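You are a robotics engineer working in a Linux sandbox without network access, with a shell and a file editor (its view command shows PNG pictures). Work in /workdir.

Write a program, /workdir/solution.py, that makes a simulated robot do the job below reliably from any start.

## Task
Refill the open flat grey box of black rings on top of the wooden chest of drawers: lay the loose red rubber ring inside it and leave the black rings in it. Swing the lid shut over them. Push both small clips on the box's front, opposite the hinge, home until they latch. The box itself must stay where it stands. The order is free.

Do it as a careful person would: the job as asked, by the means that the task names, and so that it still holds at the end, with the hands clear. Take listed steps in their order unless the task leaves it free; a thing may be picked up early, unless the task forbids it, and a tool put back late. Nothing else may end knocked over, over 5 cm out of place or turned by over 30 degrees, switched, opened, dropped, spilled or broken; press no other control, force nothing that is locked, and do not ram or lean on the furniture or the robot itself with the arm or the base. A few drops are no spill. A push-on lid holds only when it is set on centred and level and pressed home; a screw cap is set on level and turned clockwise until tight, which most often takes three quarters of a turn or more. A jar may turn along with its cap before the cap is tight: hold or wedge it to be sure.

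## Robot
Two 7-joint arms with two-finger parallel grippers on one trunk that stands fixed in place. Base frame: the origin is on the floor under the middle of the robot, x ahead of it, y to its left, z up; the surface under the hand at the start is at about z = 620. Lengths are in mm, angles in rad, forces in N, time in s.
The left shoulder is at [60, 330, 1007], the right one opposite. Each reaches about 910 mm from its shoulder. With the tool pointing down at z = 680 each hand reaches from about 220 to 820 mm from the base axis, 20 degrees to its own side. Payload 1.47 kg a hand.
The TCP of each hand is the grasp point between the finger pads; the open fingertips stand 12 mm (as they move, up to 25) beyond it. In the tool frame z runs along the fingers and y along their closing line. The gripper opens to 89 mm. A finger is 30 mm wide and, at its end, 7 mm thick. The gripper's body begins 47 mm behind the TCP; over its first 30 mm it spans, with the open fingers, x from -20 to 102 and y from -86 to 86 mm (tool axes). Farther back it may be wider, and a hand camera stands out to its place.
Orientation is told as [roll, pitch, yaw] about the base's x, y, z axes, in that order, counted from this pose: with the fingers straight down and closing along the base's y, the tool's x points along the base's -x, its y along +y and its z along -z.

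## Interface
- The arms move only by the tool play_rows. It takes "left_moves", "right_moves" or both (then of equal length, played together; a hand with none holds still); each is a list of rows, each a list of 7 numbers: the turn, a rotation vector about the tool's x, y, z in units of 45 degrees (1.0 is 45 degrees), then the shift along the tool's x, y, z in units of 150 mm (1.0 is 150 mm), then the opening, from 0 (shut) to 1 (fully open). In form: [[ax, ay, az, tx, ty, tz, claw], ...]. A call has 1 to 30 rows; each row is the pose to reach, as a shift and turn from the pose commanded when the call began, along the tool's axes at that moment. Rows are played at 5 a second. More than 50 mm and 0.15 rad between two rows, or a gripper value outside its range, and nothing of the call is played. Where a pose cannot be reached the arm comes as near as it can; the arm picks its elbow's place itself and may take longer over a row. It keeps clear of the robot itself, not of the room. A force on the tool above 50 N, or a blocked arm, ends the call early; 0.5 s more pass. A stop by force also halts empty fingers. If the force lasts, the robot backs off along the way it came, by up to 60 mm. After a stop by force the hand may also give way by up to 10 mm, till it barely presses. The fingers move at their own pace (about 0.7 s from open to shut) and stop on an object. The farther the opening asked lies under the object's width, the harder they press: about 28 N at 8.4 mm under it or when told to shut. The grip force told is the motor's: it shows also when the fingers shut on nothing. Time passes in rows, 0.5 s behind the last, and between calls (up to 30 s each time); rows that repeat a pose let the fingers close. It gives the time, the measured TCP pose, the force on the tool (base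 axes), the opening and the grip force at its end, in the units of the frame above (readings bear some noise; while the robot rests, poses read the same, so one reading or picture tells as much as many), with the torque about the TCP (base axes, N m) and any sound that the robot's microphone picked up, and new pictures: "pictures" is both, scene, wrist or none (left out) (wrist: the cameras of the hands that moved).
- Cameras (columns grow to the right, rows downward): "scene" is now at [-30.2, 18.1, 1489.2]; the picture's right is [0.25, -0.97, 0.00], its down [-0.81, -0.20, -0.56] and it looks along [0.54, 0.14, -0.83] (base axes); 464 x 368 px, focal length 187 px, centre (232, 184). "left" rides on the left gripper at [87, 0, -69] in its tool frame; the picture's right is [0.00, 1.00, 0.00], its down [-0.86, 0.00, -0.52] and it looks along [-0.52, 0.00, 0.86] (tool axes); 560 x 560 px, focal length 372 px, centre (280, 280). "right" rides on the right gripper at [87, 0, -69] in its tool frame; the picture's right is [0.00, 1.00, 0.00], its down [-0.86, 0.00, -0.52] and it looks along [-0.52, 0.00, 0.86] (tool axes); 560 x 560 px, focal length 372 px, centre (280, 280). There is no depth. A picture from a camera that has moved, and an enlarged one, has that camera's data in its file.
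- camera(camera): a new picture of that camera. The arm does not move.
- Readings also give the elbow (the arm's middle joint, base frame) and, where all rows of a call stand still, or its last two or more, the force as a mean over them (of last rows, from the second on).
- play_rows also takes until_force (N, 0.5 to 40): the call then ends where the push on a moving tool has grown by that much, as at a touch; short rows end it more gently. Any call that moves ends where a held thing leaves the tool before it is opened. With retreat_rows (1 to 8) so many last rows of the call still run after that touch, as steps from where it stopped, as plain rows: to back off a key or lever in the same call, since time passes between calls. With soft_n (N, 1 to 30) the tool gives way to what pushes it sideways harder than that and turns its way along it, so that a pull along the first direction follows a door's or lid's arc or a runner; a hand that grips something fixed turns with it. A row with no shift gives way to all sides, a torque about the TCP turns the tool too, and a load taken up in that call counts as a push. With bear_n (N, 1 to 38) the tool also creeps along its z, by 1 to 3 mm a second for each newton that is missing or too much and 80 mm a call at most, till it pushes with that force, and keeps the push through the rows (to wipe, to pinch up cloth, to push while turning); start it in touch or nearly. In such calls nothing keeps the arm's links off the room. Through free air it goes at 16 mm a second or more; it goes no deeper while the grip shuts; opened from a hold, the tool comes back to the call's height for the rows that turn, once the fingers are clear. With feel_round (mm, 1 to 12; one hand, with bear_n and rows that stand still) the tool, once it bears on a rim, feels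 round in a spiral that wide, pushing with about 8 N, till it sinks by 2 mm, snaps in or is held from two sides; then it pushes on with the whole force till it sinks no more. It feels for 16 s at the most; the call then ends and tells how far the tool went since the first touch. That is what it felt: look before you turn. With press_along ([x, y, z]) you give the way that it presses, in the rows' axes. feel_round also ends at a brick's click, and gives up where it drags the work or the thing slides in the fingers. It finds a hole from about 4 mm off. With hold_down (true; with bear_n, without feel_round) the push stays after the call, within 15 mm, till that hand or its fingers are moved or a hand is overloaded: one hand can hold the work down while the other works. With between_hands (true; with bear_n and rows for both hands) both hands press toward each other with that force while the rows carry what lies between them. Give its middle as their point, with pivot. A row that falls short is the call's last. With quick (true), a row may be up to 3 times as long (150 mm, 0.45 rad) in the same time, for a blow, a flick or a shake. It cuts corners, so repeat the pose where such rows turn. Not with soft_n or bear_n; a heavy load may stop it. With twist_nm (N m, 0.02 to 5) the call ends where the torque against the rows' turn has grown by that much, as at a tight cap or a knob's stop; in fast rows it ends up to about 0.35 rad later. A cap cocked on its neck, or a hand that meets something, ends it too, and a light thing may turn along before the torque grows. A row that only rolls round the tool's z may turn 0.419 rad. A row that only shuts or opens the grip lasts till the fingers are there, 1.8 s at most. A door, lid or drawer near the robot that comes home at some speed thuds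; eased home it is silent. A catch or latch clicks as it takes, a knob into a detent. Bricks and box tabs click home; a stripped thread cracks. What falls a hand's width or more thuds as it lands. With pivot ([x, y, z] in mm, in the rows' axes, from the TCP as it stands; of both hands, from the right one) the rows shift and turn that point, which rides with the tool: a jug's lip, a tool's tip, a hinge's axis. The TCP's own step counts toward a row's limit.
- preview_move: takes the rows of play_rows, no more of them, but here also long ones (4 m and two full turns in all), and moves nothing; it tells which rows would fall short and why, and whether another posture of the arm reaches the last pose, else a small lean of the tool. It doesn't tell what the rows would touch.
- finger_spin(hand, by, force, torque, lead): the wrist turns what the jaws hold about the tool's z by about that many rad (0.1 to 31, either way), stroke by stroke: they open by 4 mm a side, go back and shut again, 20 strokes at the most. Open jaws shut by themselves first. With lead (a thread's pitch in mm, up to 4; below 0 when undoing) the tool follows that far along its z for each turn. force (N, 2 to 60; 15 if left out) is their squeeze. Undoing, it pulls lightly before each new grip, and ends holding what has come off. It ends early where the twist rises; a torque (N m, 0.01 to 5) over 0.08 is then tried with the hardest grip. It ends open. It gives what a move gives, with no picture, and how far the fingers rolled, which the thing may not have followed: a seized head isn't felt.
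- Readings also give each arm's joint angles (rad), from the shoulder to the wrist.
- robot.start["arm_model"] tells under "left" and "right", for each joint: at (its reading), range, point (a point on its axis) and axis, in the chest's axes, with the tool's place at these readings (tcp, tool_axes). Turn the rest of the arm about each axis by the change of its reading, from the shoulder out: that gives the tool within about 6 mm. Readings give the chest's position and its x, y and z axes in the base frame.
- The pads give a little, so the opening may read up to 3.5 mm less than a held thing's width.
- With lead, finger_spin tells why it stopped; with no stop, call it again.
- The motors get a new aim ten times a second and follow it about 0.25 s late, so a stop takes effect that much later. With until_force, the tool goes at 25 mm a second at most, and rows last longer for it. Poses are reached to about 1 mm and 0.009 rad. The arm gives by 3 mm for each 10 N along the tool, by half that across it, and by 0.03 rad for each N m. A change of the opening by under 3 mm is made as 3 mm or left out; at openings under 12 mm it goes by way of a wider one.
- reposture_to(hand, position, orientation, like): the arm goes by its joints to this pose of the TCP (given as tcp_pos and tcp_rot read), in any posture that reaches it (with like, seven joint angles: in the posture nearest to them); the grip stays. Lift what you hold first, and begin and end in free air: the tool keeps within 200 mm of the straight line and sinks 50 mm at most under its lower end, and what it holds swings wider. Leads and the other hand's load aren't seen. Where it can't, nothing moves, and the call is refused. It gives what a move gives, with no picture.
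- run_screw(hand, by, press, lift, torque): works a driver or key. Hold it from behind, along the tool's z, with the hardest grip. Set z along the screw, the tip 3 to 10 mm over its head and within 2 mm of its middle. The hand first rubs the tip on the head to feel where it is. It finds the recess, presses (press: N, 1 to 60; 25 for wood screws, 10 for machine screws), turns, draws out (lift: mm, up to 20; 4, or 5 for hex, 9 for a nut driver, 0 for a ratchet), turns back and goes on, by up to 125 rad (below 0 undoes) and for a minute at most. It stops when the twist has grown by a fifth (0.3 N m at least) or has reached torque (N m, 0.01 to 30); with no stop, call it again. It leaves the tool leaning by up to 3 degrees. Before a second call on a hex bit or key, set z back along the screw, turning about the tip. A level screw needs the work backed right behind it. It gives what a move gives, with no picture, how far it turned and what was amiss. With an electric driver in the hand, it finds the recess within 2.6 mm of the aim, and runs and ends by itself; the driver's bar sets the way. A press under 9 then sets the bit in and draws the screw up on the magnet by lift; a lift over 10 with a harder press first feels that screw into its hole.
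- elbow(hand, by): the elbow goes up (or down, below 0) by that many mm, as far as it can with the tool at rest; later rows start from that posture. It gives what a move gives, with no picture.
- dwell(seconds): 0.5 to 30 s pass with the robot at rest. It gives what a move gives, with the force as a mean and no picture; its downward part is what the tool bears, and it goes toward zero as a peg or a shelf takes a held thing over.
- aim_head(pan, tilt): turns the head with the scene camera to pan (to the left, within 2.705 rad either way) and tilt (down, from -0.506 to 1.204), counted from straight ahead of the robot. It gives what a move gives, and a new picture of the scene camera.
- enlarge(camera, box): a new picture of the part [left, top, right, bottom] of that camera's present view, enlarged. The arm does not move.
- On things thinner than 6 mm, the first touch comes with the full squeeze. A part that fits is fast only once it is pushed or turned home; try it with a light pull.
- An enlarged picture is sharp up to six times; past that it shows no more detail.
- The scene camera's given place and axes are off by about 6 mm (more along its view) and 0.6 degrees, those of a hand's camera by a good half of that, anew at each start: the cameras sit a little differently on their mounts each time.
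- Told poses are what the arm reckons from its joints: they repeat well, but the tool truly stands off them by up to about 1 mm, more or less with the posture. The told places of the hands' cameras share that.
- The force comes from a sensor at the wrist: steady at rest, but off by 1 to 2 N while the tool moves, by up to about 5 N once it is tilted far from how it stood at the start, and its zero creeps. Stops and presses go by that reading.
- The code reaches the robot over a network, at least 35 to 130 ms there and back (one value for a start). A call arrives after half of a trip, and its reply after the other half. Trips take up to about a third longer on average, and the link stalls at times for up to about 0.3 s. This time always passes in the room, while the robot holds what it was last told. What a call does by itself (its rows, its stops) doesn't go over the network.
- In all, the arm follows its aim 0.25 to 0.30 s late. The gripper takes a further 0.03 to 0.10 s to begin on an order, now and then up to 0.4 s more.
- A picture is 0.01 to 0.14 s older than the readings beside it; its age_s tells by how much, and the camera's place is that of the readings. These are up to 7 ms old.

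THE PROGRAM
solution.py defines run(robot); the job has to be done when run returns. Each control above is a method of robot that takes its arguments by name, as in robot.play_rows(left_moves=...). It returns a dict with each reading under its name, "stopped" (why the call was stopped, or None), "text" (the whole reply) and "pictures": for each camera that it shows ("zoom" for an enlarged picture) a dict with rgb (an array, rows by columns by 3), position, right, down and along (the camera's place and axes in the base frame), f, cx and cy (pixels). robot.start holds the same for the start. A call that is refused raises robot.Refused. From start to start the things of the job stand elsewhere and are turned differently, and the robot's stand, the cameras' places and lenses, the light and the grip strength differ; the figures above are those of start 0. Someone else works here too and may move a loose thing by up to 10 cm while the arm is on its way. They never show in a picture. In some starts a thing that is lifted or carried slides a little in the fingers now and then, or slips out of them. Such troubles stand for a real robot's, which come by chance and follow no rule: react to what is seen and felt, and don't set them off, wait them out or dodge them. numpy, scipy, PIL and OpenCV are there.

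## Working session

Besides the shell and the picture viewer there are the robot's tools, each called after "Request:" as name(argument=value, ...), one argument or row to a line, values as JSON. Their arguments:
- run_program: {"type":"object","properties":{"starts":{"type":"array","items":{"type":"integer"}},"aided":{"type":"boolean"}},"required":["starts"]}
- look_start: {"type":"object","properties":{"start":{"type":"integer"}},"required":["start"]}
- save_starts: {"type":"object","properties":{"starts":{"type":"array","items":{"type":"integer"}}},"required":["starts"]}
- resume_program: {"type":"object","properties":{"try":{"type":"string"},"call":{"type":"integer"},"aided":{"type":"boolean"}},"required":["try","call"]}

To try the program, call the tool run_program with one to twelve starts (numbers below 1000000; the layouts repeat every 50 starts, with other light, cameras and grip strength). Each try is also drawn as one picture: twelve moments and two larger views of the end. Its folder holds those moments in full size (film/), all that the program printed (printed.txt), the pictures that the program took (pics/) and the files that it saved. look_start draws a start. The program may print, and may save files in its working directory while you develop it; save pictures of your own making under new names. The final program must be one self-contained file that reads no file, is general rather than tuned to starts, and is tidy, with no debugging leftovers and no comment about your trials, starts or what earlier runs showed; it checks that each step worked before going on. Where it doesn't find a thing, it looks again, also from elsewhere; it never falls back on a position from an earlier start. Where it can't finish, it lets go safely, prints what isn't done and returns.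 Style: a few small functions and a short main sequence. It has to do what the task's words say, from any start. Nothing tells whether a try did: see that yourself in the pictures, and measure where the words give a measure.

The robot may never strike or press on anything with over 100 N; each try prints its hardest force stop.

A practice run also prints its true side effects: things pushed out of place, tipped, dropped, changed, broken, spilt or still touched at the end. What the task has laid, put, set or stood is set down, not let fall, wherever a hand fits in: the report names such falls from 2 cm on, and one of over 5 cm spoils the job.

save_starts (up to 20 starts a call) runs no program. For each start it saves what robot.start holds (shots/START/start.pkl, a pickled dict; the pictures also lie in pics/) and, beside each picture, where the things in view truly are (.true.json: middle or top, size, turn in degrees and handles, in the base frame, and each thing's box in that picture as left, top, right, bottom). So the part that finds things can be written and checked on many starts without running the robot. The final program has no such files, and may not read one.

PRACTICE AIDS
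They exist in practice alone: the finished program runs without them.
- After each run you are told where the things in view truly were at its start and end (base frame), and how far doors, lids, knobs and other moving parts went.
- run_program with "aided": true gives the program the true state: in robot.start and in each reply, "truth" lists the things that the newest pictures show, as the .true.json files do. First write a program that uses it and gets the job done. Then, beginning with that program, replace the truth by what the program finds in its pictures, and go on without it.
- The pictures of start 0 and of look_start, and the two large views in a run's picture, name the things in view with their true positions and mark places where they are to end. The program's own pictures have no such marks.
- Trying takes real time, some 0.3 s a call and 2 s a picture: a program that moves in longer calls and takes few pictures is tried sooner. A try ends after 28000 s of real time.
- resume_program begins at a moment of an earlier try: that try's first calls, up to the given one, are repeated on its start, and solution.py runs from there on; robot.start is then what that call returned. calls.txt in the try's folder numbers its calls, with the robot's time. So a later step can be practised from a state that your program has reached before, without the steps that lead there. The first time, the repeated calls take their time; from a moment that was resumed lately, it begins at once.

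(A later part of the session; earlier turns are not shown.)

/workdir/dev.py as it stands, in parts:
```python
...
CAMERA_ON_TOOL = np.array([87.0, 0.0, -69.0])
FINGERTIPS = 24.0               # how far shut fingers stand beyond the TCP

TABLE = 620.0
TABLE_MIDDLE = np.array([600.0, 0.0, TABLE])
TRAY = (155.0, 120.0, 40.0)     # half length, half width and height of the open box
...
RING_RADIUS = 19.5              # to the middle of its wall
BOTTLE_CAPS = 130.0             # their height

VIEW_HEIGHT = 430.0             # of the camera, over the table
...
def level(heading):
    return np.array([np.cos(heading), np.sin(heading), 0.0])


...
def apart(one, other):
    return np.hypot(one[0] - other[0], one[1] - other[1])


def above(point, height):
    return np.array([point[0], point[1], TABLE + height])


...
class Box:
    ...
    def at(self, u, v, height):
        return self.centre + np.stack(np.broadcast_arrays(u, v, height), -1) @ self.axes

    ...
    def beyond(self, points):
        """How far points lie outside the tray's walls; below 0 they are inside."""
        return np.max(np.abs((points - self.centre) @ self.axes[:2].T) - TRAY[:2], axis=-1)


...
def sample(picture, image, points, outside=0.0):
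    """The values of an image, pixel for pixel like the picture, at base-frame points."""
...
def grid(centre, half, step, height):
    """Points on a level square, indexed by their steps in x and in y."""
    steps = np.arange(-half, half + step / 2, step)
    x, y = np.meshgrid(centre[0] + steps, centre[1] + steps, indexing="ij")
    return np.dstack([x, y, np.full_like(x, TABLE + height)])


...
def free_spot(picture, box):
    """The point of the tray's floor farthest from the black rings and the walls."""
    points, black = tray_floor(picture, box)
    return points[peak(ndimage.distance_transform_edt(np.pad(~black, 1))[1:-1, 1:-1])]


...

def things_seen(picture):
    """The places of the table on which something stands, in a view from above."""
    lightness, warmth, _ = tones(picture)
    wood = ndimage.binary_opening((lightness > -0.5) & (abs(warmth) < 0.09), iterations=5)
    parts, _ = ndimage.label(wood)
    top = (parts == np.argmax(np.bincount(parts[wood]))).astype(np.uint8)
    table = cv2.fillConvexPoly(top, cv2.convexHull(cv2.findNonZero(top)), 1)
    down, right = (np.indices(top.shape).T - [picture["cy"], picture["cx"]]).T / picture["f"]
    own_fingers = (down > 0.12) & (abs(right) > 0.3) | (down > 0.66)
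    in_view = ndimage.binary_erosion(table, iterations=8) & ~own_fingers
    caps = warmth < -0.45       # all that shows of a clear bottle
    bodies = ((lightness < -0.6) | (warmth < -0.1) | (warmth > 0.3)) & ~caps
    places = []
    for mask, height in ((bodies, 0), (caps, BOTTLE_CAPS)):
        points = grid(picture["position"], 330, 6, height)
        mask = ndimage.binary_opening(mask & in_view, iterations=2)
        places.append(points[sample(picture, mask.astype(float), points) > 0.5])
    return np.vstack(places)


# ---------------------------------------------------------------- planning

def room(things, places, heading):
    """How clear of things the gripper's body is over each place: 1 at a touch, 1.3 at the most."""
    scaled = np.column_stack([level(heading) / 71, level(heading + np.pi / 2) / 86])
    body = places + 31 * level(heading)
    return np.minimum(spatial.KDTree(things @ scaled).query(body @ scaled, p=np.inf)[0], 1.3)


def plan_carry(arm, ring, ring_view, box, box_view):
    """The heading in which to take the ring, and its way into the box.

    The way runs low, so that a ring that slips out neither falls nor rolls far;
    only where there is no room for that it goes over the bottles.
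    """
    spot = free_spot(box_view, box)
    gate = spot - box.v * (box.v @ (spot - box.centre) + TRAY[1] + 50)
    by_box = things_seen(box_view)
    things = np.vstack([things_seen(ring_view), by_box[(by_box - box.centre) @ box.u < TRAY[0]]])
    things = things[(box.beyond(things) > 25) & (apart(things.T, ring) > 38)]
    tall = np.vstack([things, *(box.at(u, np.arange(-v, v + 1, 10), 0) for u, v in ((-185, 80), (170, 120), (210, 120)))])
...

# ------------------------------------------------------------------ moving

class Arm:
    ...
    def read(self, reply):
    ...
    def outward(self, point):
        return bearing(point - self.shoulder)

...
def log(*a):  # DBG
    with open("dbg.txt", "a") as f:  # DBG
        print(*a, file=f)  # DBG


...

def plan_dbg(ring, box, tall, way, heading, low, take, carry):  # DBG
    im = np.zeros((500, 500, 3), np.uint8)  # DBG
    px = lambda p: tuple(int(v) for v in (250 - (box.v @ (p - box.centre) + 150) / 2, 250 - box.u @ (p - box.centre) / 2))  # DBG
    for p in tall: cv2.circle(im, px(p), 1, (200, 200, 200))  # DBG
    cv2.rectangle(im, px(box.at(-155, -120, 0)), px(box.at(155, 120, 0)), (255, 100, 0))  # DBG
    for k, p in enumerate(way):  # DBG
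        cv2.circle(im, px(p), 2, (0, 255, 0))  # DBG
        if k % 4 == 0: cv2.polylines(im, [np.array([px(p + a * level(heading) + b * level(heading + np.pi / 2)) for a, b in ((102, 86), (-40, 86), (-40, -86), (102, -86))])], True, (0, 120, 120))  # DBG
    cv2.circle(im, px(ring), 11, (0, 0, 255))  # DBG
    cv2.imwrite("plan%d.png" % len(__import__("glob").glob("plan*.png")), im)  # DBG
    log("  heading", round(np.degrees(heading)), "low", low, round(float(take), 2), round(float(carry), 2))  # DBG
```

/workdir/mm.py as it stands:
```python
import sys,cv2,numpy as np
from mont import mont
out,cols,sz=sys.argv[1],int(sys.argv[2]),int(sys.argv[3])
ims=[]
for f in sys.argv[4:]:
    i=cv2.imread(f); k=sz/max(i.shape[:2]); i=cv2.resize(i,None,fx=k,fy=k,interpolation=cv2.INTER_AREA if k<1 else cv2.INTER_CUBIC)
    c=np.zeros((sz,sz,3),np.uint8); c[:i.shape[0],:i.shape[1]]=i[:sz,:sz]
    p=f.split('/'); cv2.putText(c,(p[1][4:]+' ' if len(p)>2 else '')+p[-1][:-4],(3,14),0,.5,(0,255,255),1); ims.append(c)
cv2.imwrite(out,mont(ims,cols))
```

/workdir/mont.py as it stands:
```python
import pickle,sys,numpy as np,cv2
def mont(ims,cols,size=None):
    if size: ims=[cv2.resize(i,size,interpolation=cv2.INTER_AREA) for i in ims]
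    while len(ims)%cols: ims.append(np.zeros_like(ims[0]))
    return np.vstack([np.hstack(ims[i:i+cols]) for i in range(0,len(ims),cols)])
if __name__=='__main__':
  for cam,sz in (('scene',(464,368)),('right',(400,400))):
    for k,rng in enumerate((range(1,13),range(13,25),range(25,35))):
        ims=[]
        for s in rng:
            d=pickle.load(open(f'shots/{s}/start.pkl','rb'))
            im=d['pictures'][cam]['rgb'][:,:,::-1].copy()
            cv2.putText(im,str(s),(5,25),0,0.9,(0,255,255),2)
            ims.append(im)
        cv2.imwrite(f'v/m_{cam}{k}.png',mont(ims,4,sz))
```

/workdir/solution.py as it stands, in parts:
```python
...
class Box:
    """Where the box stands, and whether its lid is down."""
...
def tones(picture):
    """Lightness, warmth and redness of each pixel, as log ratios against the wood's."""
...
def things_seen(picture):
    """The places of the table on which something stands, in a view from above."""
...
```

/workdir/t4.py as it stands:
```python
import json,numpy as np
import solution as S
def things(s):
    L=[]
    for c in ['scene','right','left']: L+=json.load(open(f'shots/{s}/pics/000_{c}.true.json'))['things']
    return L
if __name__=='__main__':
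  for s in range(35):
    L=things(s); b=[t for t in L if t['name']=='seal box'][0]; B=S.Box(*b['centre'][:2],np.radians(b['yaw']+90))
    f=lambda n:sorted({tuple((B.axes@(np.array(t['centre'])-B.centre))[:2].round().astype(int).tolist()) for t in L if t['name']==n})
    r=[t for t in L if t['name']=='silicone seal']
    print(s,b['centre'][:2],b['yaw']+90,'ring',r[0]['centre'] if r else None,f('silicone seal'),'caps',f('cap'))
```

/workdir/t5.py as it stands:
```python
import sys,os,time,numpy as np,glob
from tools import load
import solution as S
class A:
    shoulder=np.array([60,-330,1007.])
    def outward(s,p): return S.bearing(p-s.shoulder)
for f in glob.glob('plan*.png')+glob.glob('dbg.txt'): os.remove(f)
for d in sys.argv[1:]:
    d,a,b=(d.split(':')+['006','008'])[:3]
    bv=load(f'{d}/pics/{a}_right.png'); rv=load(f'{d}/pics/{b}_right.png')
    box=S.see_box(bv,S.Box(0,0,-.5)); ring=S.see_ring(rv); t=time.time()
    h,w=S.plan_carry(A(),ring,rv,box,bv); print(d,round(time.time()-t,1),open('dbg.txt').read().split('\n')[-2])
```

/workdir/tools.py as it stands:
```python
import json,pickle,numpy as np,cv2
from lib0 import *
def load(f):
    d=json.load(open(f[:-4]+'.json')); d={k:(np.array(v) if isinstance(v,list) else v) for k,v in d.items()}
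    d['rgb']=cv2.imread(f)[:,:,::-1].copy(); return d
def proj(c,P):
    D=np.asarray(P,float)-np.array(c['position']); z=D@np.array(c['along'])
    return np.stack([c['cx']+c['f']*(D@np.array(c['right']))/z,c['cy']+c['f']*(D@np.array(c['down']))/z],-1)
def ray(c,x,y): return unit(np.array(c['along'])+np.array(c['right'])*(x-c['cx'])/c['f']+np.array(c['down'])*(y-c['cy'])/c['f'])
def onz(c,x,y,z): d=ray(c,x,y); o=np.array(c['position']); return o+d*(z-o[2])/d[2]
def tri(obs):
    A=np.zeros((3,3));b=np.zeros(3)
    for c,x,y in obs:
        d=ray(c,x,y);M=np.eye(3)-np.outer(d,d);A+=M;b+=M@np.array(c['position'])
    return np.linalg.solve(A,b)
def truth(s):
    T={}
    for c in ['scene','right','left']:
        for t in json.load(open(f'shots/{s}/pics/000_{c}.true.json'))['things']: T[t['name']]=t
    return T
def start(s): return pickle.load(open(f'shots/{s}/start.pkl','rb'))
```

```bash
cd /workdir && ls runs/015_start2 runs/015_start2/film runs/016_start2; head -30 runs/015_start2/calls.txt | cut -c1-200; python3 -c "
from tools import *
s=start(2); import pprint; pprint.pprint(s['arm_model']['right'])"
```

```text
runs/015_start2:
calls.txt
dbg.txt
film
film.png
pics
plan0.png
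printed.txt
solution.py

runs/015_start2/film:
00_0s.png
01_14s.png
02_36s.png
03_50s.png
04_63s.png
05_81s.png
06_98s.png
07_116s.png
08_131s.png
09_147s.png
10_175s.png
11_191s.png

runs/016_start2:
calls.txt
film
film.png
pics
printed.txt
solution.py
1 7.0 s play_rows
2 8.1 s play_rows
3 14.0 s play_rows
4 14.0 s camera
5 17.9 s play_rows
6 17.9 s camera
7 20.9 s play_rows
8 22.4 s play_rows
9 22.5 s camera
10 30.7 s play_rows
11 30.7 s camera
12 34.5 s play_rows
13 36.0 s play_rows
14 37.2 s play_rows
15 38.8 s play_rows
16 40.7 s play_rows
17 42.3 s play_rows
18 43.8 s play_rows
19 50.4 s play_rows
20 53.8 s play_rows
21 56.5 s play_rows
22 57.5 s play_rows
23 59.3 s play_rows
24 61.1 s play_rows
25 63.4 s play_rows
26 68.4 s play_rows
27 68.4 s camera
28 75.2 s play_rows
29 75.2 s camera
30 78.9 s reposture_to
{'at': [1.16693, -0.5051, -0.44454, 1.83766, -0.21398, 1.76208, -2.41187],
 'axis': [[0.0, 0.0, 1.0],
          [-0.9196, 0.393, 0.0],
          [-0.1901, -0.4449, 0.8751],
          [-0.6822, 0.7009, 0.2081],
          [0.7311, 0.6551, 0.1906],
          [-0.6673, 0.7448, -0.0004],
          [0.0007, 0.0001, -1.0]],
 'point': [[60.0, -330.0, 0.0],
           [60.0, -330.0, 0.0],
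           [4.3, -460.4, 256.4],
           [41.4, -431.1, 279.4],
           [292.0, -228.6, 419.0],
           [292.0, -228.6, 419.0],
           [348.6, -177.9, 322.0]],
 'range': [[-3.05433, 3.05433],
           [-2.02458, 2.05949],
           [-3.05433, 3.05433],
           [-0.05236, 3.15905],
           [-3.05433, 3.05433],
           [-1.65806, 3.10669],
           [-3.05433, 3.05433]],
 'slides': [False, False, False, False, False, False, False],
 'tcp': [348.7, -177.9, 172.2],
 'tool_axes': [[-1.0, -0.0008, -0.0007],
               [-0.0008, 1.0, 0.0001],
               [0.0007, 0.0001, -1.0]]}
```

View /workdir/runs/015_start2/film/02_36s.png

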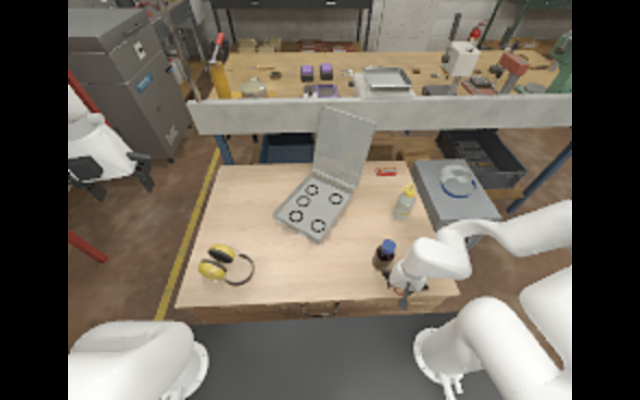

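View /workdir/runs/015_start2/plan0.png

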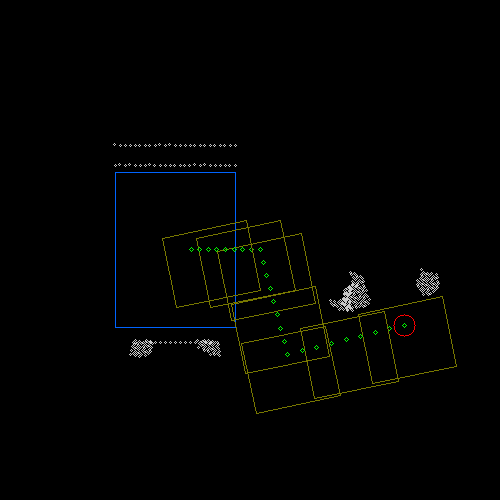

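```bash
cd /workdir && python3 t4.py | cut -c1-200; ls runs/015_start2/pics | head -20
```

```text
0 [682.0, 183.0] -24.0 ring [292.0, -11.0, 623.0] [(-277, -336)] caps [(-105, -488)]
1 [647.0, 58.0] -31.0 ring [587.0, -169.0, 623.0] [(65, -225)] caps []
2 [666.0, -25.0] -35.0 ring [278.0, -317.0, 623.0] [(-150, -462)] caps [(-95, -365)]
3 [604.0, -53.0] -32.0 ring [429.0, -312.0, 623.0] [(-11, -312)] caps [(-113, -327)]
4 [647.0, -79.0] -31.0 ring [372.0, -133.0, 623.0] [(-208, -188)] caps [(-31, -330)]
5 [647.0, 82.0] -31.0 ring [299.0, -178.0, 623.0] [(-164, -402)] caps [(-31, -330), (-16, -473)]
6 [647.0, -65.0] -31.0 ring [608.0, -349.0, 623.0] [(113, -264)] caps []
7 [610.0, 0.0] -30.0 ring [286.0, 22.0, 623.0] [(-292, -143)] caps [(-38, -334)]
8 [638.0, -50.0] -30.0 ring [338.0, -157.0, 623.0] [(-206, -243)] caps [(-38, -334)]
9 [587.0, 0.0] -30.0 ring [291.0, -229.0, 623.0] [(-142, -346)] caps [(-38, -334)]
10 [647.0, -64.0] -31.0 ring [314.0, -374.0, 623.0] [(-126, -437)] caps []
11 [619.0, 0.0] -30.0 ring [354.0, 47.0, 623.0] [(-253, -92)] caps [(-38, -334)]
12 [647.0, 72.0] -31.0 ring [293.0, 10.0, 623.0] [(-272, -235)] caps []
13 [647.0, -59.0] -31.0 ring [565.0, -359.0, 623.0] [(84, -299)] caps []
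14 [647.0, 39.0] -31.0 ring [292.0, -264.0, 623.0] [(-148, -443)] caps []
15 [647.0, -68.0] -31.0 ring [648.0, -307.0, 623.0] [(124, -204)] caps [(-31, -330)]
16 [647.0, -92.0] -31.0 ring [589.0, -368.0, 623.0] [(92, -266)] caps [(-31, -330)]
17 [647.0, 78.0] -31.0 ring [352.0, 153.0, 623.0] [(-291, -88)] caps [(-31, -330)]
18 [647.0, -44.0] -31.0 ring [305.0, -278.0, 623.0] [(-173, -377)] caps [(-31, -330)]
19 [623.0, -82.0] -29.0 ring [492.0, -324.0, 623.0] [(3, -275)] caps [(-131, -345)]
20 [697.0, -70.0] -31.0 ring [593.0, -382.0, 623.0] [(72, -321)] caps [(-31, -330)]
21 [647.0, 79.0] -31.0 ring [593.0, -198.0, 623.0] [(96, -265)] caps [(-31, -330)]
22 [647.0, 44.0] -31.0 ring [400.0, 134.0, 623.0] [(-258, -50)] caps [(-31, -330), (-16, -473)]
23 [697.0, 12.0] -31.0 ring [337.0, 6.0, 623.0] [(-305, -191)] caps [(-31, -330)]
24 [647.0, -42.0] -31.0 ring [402.0, -43.0, 623.0] [(-209, -127)] caps []
25 [647.0, -34.0] -31.0 ring [268.0, -96.0, 623.0] [(-293, -248)] caps [(-31, -330)]
26 [616.0, 0.0] -30.0 ring [336.0, -113.0, 623.0] [(-186, -238)] caps []
27 [556.0, -50.0] -30.0 ring [320.0, -15.0, 623.0] [(-222, -88)] caps []
28 [647.0, -95.0] -31.0 ring [357.0, -364.0, 623.0] [(-110, -380)] caps []
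29 [647.0, -97.0] -31.0 ring [565.0, -348.0, 623.0] [(59, -257)] caps [(-31, -330)]
30 [647.0, -8.0] -31.0 ring [303.0, -112.0, 623.0] [(-241, -266)] caps []
31 [572.0, 0.0] -30.0 ring [305.0, -140.0, 623.0] [(-161, -255)] caps [(-38, -334)]
32 [600.0, 50.0] -30.0 ring [290.0, 116.0, 623.0] [(-301, -98)] caps [(-38, -334)]
33 [647.0, -49.0] -31.0 ring [314.0, -381.0, 623.0] [(-114, -456)] caps [(-31, -330), (-16, -473)]
34 [647.0, -63.0] -31.0 ring [380.0, -46.0, 623.0] [(-238, -123)] caps [(-31, -330)]
000_left.json
000_left.png
000_right.json
000_right.png
000_scene.json
000_scene.png
006_right.json
006_right.png
008_right.json
008_right.png
012_right.json
012_right.png
015_right.json
015_right.png
037_right.json
037_right.png
040_right.json
040_right.png
055_right.json
055_right.png
```

View /workdir/runs/015_start2/pics/006_right.png

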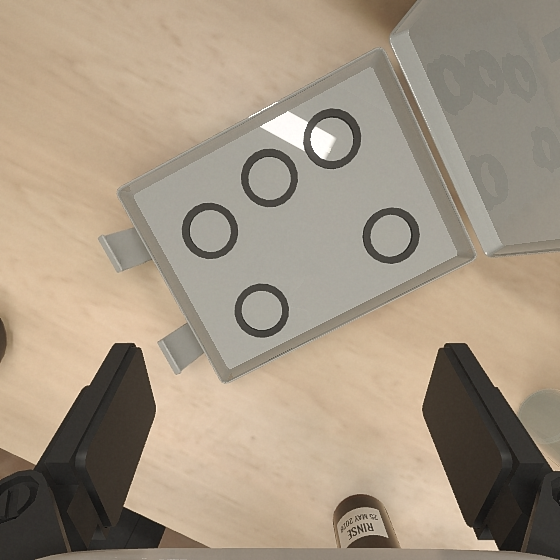

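```bash
cd /workdir && cat > t6.py <<'EOF'
import sys,numpy as np,cv2
from tools import *
import solution as S
out=[]
for f in sys.argv[2:]:
    p=load(f); im=p['rgb'][:,:,::-1].copy()
    T=S.things_seen(p)
    T0=T.copy(); T0[:,2]=620
    for q,t in zip(proj(p,T0),T): cv2.circle(im,tuple(int(v) for v in q),1,(0,255,0) if t[2]<630 else (255,0,255),-1)
    out.append(im)
while len(out)%3 and len(out)>3: out.append(out[0]*0)
rows=[np.hstack(out[i:i+3]) for i in range(0,len(out),3)]
cv2.imwrite(sys.argv[1],np.vstack(rows))
EOF
python3 t6.py o.png runs/015_start2/pics/008_right.png runs/015_start3/pics/008_right.png runs/015_start33/pics/008_right.png runs/015_start20/pics/008_right.png runs/015_start33/pics/006_right.png runs/015_start0/pics/008_right.png
```

```text
(no output)
```

View /workdir/o.png

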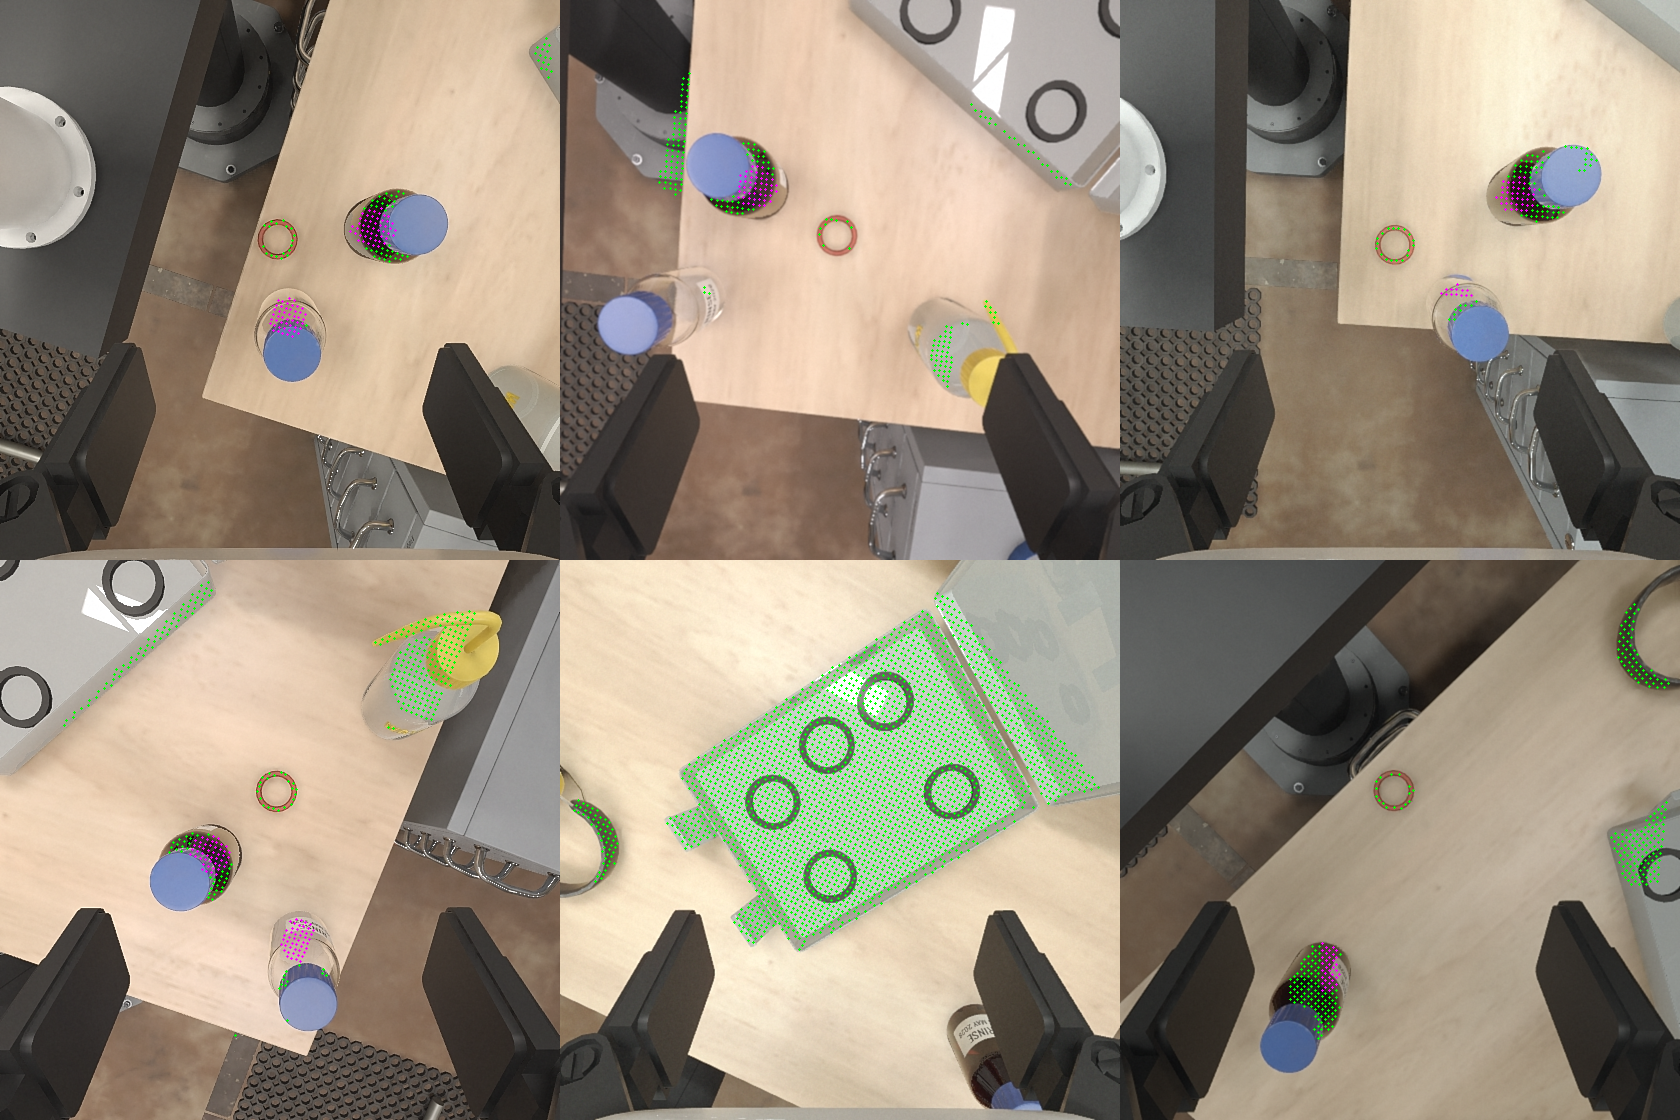

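```bash
cd /workdir && python3 - <<'EOF'
import json,collections,numpy as np
from t4 import things
import solution as S
D=collections.defaultdict(list)
for s in range(35):
    L=things(s); b=[t for t in L if t['name']=='seal box'][0]; B=S.Box(*b['centre'][:2],np.radians(b['yaw']+90))
    seen=set()
    for t in L:
        k=(t['name'],tuple(t['centre']))
        if k in seen: continue
        seen.add(k)
        D[t['name']].append((s,(B.axes@(np.array(t['centre'])-B.centre)).round().astype(int).tolist(),t.get('size')))
for k,v in D.items():
    print(k,len(v)); 
    for x in v[:5]: print('   ',x)
EOF
```

```text
silicone seal 35
    (0, [-277, -336, 3], [47.0, 44.0, 6.0])
    (1, [65, -225, 3], [47.0, 44.0, 6.0])
    (2, [-150, -462, 3], [47.0, 44.0, 6.0])
    (3, [-11, -312, 3], [47.0, 44.0, 6.0])
    (4, [-208, -188, 3], [47.0, 44.0, 6.0])
seal box 35
    (0, [0, 0, 20], [240.0, 310.0, 40.0])
    (1, [0, 0, 20], [240.0, 310.0, 40.0])
    (2, [0, 0, 20], [240.0, 310.0, 40.0])
    (3, [0, 0, 20], [240.0, 310.0, 40.0])
    (4, [0, 0, 20], [240.0, 310.0, 40.0])
seal box lid 35
    (0, [213, -1, 192], None)
    (1, [233, 1, 183], None)
    (2, [224, 1, 187], None)
    (3, [233, 1, 183], None)
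    (4, [233, 1, 183], None)
seal box left clip 35
    (0, [-173, 60, 44], None)
    (1, [-174, 59, 44], None)
    (2, [-173, 59, 44], None)
    (3, [-173, 60, 44], None)
    (4, [-174, 59, 44], None)
seal box right clip 35
    (0, [-174, -60, 44], None)
    (1, [-173, -61, 44], None)
    (2, [-173, -60, 44], None)
    (3, [-174, -60, 44], None)
    (4, [-173, -61, 44], None)
cap 27
    (0, [-105, -488, 129], [47.0, 47.0, 26.0])
    (2, [-95, -365, 129], [47.0, 47.0, 26.0])
    (3, [-113, -327, 129], [47.0, 47.0, 26.0])
    (4, [-31, -330, 129], [47.0, 47.0, 26.0])
    (5, [-31, -330, 129], [47.0, 47.0, 26.0])
```

```bash
cd /workdir && cat > t7.py <<'EOF'
import glob,numpy as np,cv2
from tools import *
import solution as S
fs=sorted(glob.glob('runs/01[2-5]_start*/pics/008_right.png'))
fs=list({f.split('/')[1].split('start')[1]:f for f in fs}.values())
out=[]
for f in fs[:12]:
    p=load(f); l,w,r=S.tones(p); im=p['rgb'][:,:,::-1].copy()
    im[(w<-0.45)]=(255,255,0); im[(w<-0.7)]=(255,0,255); im[(w>0.3)]=(0,255,0); im[(w>0.5)&(r<0.1)]=(0,0,255)
    out.append(cv2.resize(im,(400,400)))
while len(out)%4: out.append(out[0]*0)
cv2.imwrite('o.png',np.vstack([np.hstack(out[i:i+4]) for i in range(0,len(out),4)])); print(fs)
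EOF
python3 t7.py
```

```text
['runs/015_start0/pics/008_right.png', 'runs/012_start11/pics/008_right.png', 'runs/015_start2/pics/008_right.png', 'runs/013_start10/pics/008_right.png', 'runs/015_start15/pics/008_right.png', 'runs/015_start20/pics/008_right.png', 'runs/013_start23/pics/008_right.png', 'runs/013_start27/pics/008_right.png', 'runs/013_start28/pics/008_right.png', 'runs/015_start3/pics/008_right.png', 'runs/015_start33/pics/008_right.png']
```

View /workdir/o.png

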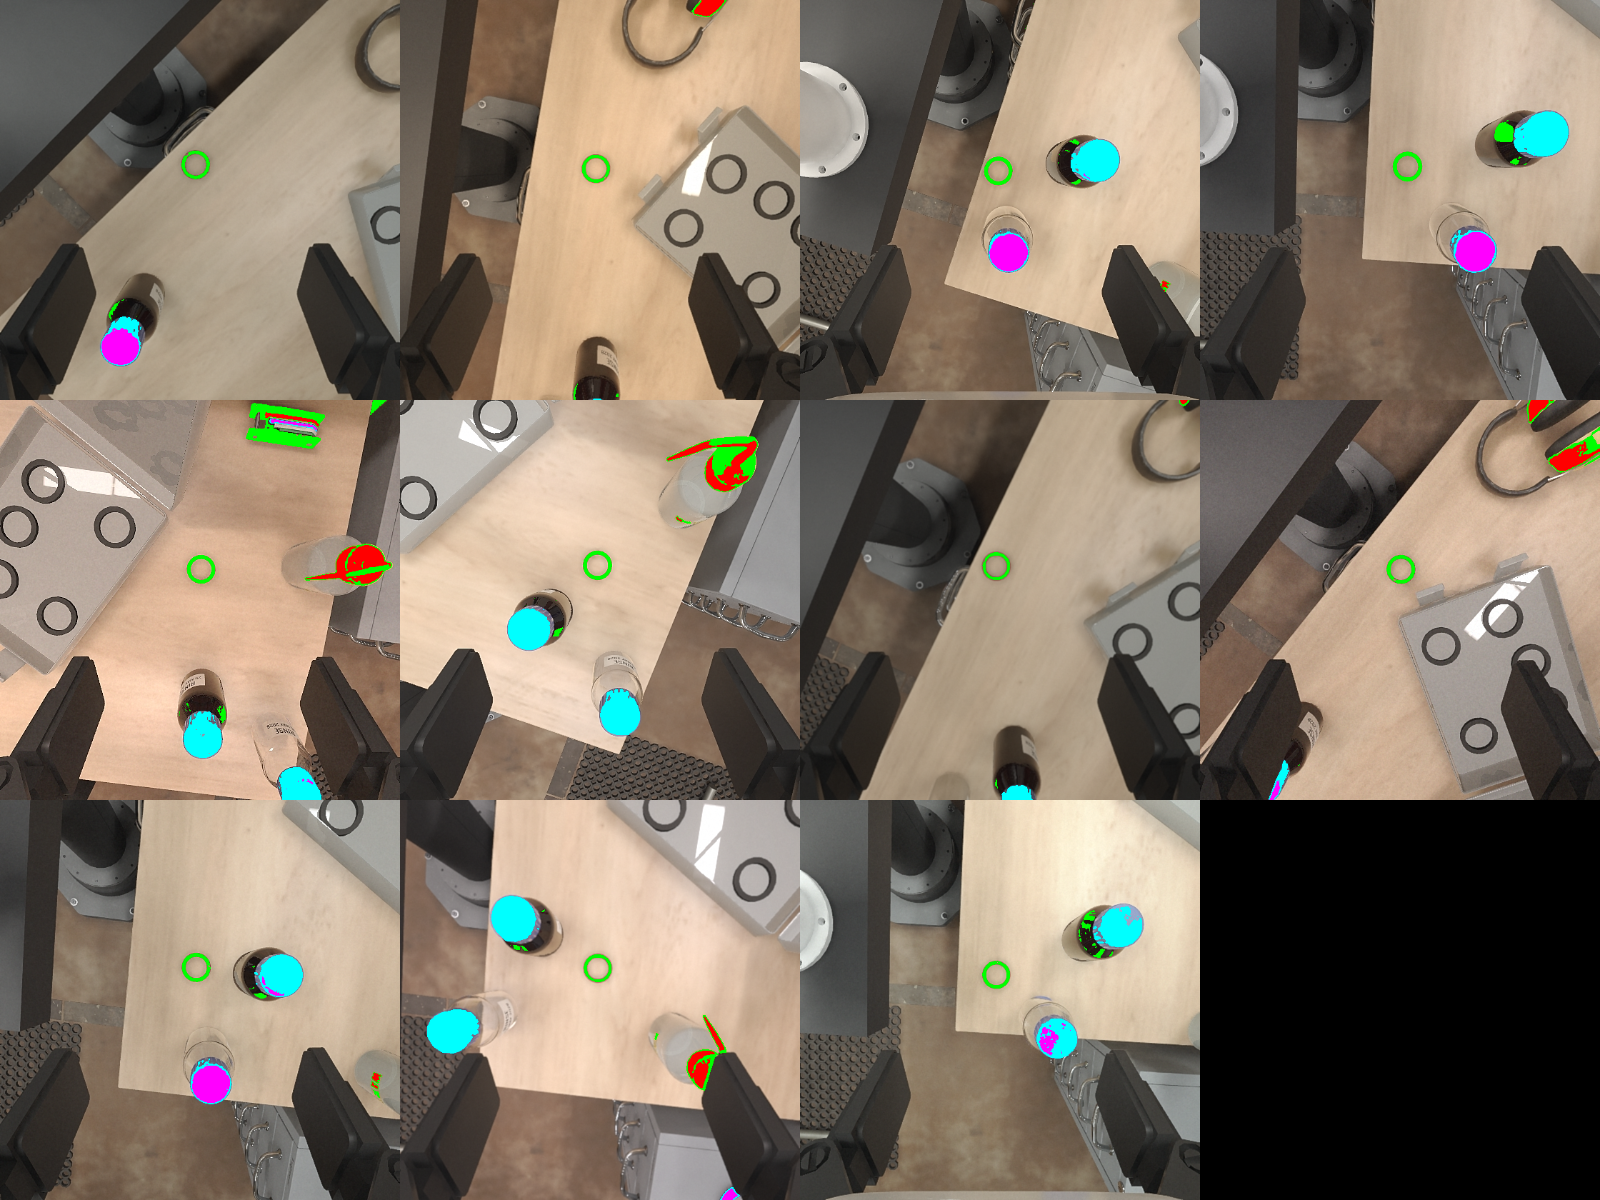

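```bash
cd /workdir && cp dev.py dev_old1.py && python3 - <<'EOF'
s=open('dev.py').read()
a=s.index('def things_seen'); b=s.index('# ------------------------------------------------------------------ moving')
new='''def things_seen(picture):
    """The places of the table on which something stands, in a view from above."""
    lightness, warmth, redness = tones(picture)
    wood = ndimage.binary_opening((lightness > -0.5) & (abs(warmth) < 0.09), iterations=5)
    parts, _ = ndimage.label(wood)
    top = (parts == np.argmax(np.bincount(parts[wood]))).astype(np.uint8)
    table = cv2.fillConvexPoly(top, cv2.convexHull(cv2.findNonZero(top)), 1)
    down, right = (np.indices(top.shape).T - [picture["cy"], picture["cx"]]).T / picture["f"]
    own_fingers = (down > 0.12) & (abs(right) > 0.3) | (down > 0.66)
    in_view = ndimage.binary_erosion(table, iterations=8) & ~own_fingers
    bodies = in_view & ((lightness < -0.6) | (warmth < -0.1) | (warmth > 0.3))
    blue_caps, yellow_caps = warmth < -0.4, (warmth > 0.3) & (redness < 0.1)
    places = []
    # A clear bottle shows by its cap alone, which is high up and narrower than the bottle.
    for mask, height, wider in ((bodies, 0, 0), (blue_caps, 135, 7), (yellow_caps, 160, 12)):
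        points = grid(picture["position"], 330, 4, height)
        found = sample(picture, ndimage.binary_opening(mask, iterations=3).astype(float), points) > 0.5
        if found.any():
            places.extend(points[4 * ndimage.distance_transform_edt(~found) <= wider] * [1, 1, 0])
    return np.reshape(places, (-1, 3))


# ---------------------------------------------------------------- planning

def room(things, places, heading):
    """The gap between the hand, hanging over each place, and the things; a soft minimum, 35 at most."""
    axes = np.array([level(heading), level(heading + np.pi / 2)])[:, :2]
    gaps = [things.query(places[..., :2] + centre @ axes, distance_upper_bound=100)[0] - radius
            for centre, radius in HAND_OUTLINE]
    return 35 - np.linalg.norm(np.maximum(35 - np.array(gaps), 0), axis=0)


def plan_carry(arm, ring, ring_view, box, box_view):
    """The heading in which to take the ring, and its way into the box.

    The way runs low, so that a ring that slips out neither falls nor rolls far;
    only where there is no room for that it goes over the bottles.
    """
    spot = free_spot(box_view, box)
    gate = spot - box.v * (box.v @ (spot - box.centre) + TRAY[1] + 50)
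    by_box = things_seen(box_view)
    things = np.vstack([things_seen(ring_view), by_box[(by_box - box.centre) @ box.u < TRAY[0]]])
    things = things[(box.beyond(things) > 25) & (apart(things.T, ring) > 32)]
    clips_and_lid = [box.at(u, np.arange(-v, v + 1, 10), 0) for u, v in ((-185, 80), (170, 120), (210, 120))]
    tray = box.at(*np.mgrid[-150:151:10, -120:121:10], 0).reshape(-1, 3)
    tall, high_or_low = (spatial.KDTree(np.vstack([things, *clips_and_lid, *more])[:, :2]) for more in ([], [tray]))

    corners = grid((ring + gate) / 2, 210, 30, 0).reshape(-1, 3)
    legs = [np.linspace(a, b, 9, axis=1) for a, b in ((ring, corners), (corners, gate), (gate + 0 * corners, spot))]
    ways = np.hstack(legs)
    lengths = apart(corners.T, ring) + apart(corners.T, gate)
    outwards = sorted([arm.outward(ring), arm.outward(spot)])
    choices = []
    for heading in np.arange(outwards[1] - 2.7, outwards[0] + 2.7, 0.1):
        to_take = room(high_or_low, ring, heading)
        to_carry = room(tall, ways, heading).min(axis=1)
        best = np.argmax(to_carry - lengths / 15)
        merit = 2 * to_take + to_carry[best] - lengths[best] / 15 - 2 * abs(heading - np.mean(outwards))
        choices.append((merit, heading, best, to_carry[best] > min(to_take - 3, 0)))
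    _, heading, best, stays_low = max(choices)
    plan_dbg(ring, box, tall.data, ways[best], heading, stays_low, room(high_or_low, ring, heading), room(tall, ways[best], heading).min())  # DBG
    if stays_low:
        return heading, [above(p, np.interp(box.beyond(p), [70, 130], [46, 14])) for p in ways[best]]
    return heading, [above(ring, 165), above(spot, 165), above(spot, 46)]


'''
s=s[:a]+new+s[b:]
s=s.replace('''BOTTLE_CAPS = 130.0             # their height
''','')
s=s.replace('''FINGERTIPS = 24.0               # how far shut fingers stand beyond the TCP
''','''FINGERTIPS = 24.0               # how far shut fingers stand beyond the TCP
HAND_OUTLINE = [((3, 0), 48), ((0, 64), 20), ((0, -64), 20), ((92, 0), 24)]   # discs: body, links, camera
''')
a=s.index('def plan_dbg')
s=s[:a]+'''def plan_dbg(ring, box, tall, way, heading, low, take, carry):  # DBG
    im = np.zeros((500, 500, 3), np.uint8)  # DBG
    px = lambda p: tuple(int(v) for v in (250 - (box.v[:2] @ (p[:2] - box.centre[:2]) + 150) / 2, 250 - box.u[:2] @ (p[:2] - box.centre[:2]) / 2))  # DBG
    for p in tall: cv2.circle(im, px(p), 1, (200, 200, 200))  # DBG
    cv2.rectangle(im, px(box.at(-155, -120, 0)), px(box.at(155, 120, 0)), (255, 100, 0))  # DBG
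    for k, p in enumerate(way):  # DBG
        cv2.circle(im, px(p), 2, (0, 255, 0))  # DBG
        for (a, b), r in HAND_OUTLINE * (k % 4 == 0): cv2.circle(im, px(p + a * level(heading) + b * level(heading + np.pi / 2)), r // 2, (0, 120, 120) if k else (0, 255, 255))  # DBG
    cv2.circle(im, px(ring), 11, (0, 0, 255))  # DBG
    cv2.imwrite("plan%02d.png" % len(__import__("glob").glob("plan*.png")), im)  # DBG
    log("  heading", round(np.degrees(heading)), "low", low, round(float(take), 1), round(float(carry), 1))  # DBG
'''
open('dev.py','w').write(s)
EOF
cp dev.py solution.py; python3 t5.py runs/015_start0 runs/012_start11 runs/015_start2 runs/013_start10 runs/015_start15 runs/015_start20 runs/013_start23 runs/013_start27 runs/013_start28 runs/015_start3 runs/015_start33 && python3 mm.py o.png 4 420 plan*.png; python3 t6.py o2.png runs/015_start2/pics/008_right.png runs/015_start3/pics/008_right.png runs/015_start33/pics/008_right.png runs/015_start20/pics/008_right.png runs/015_start15/pics/008_right.png runs/013_start27/pics/008_right.png
```

```text
runs/015_start0 0.5   heading 49 low True 35.0 35.0
runs/012_start11 0.5   heading 161 low True 3.4 1.6
runs/015_start2 0.7   heading 77 low True 14.1 4.3
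runs/013_start10 0.5   heading 85 low True 34.5 12.7
runs/015_start15 0.6   heading -121 low True 33.5 12.6
runs/015_start20 0.6   heading 21 low True 26.1 26.1
runs/013_start23 0.6   heading 113 low True 35.0 35.0
runs/013_start27 0.4   heading 176 low True -16.1 -15.7
runs/013_start28 0.6   heading 147 low True 23.3 22.8
runs/015_start3 0.7   heading 14 low True 20.9 20.9
runs/015_start33 0.7   heading 104 low True 23.6 21.6
```

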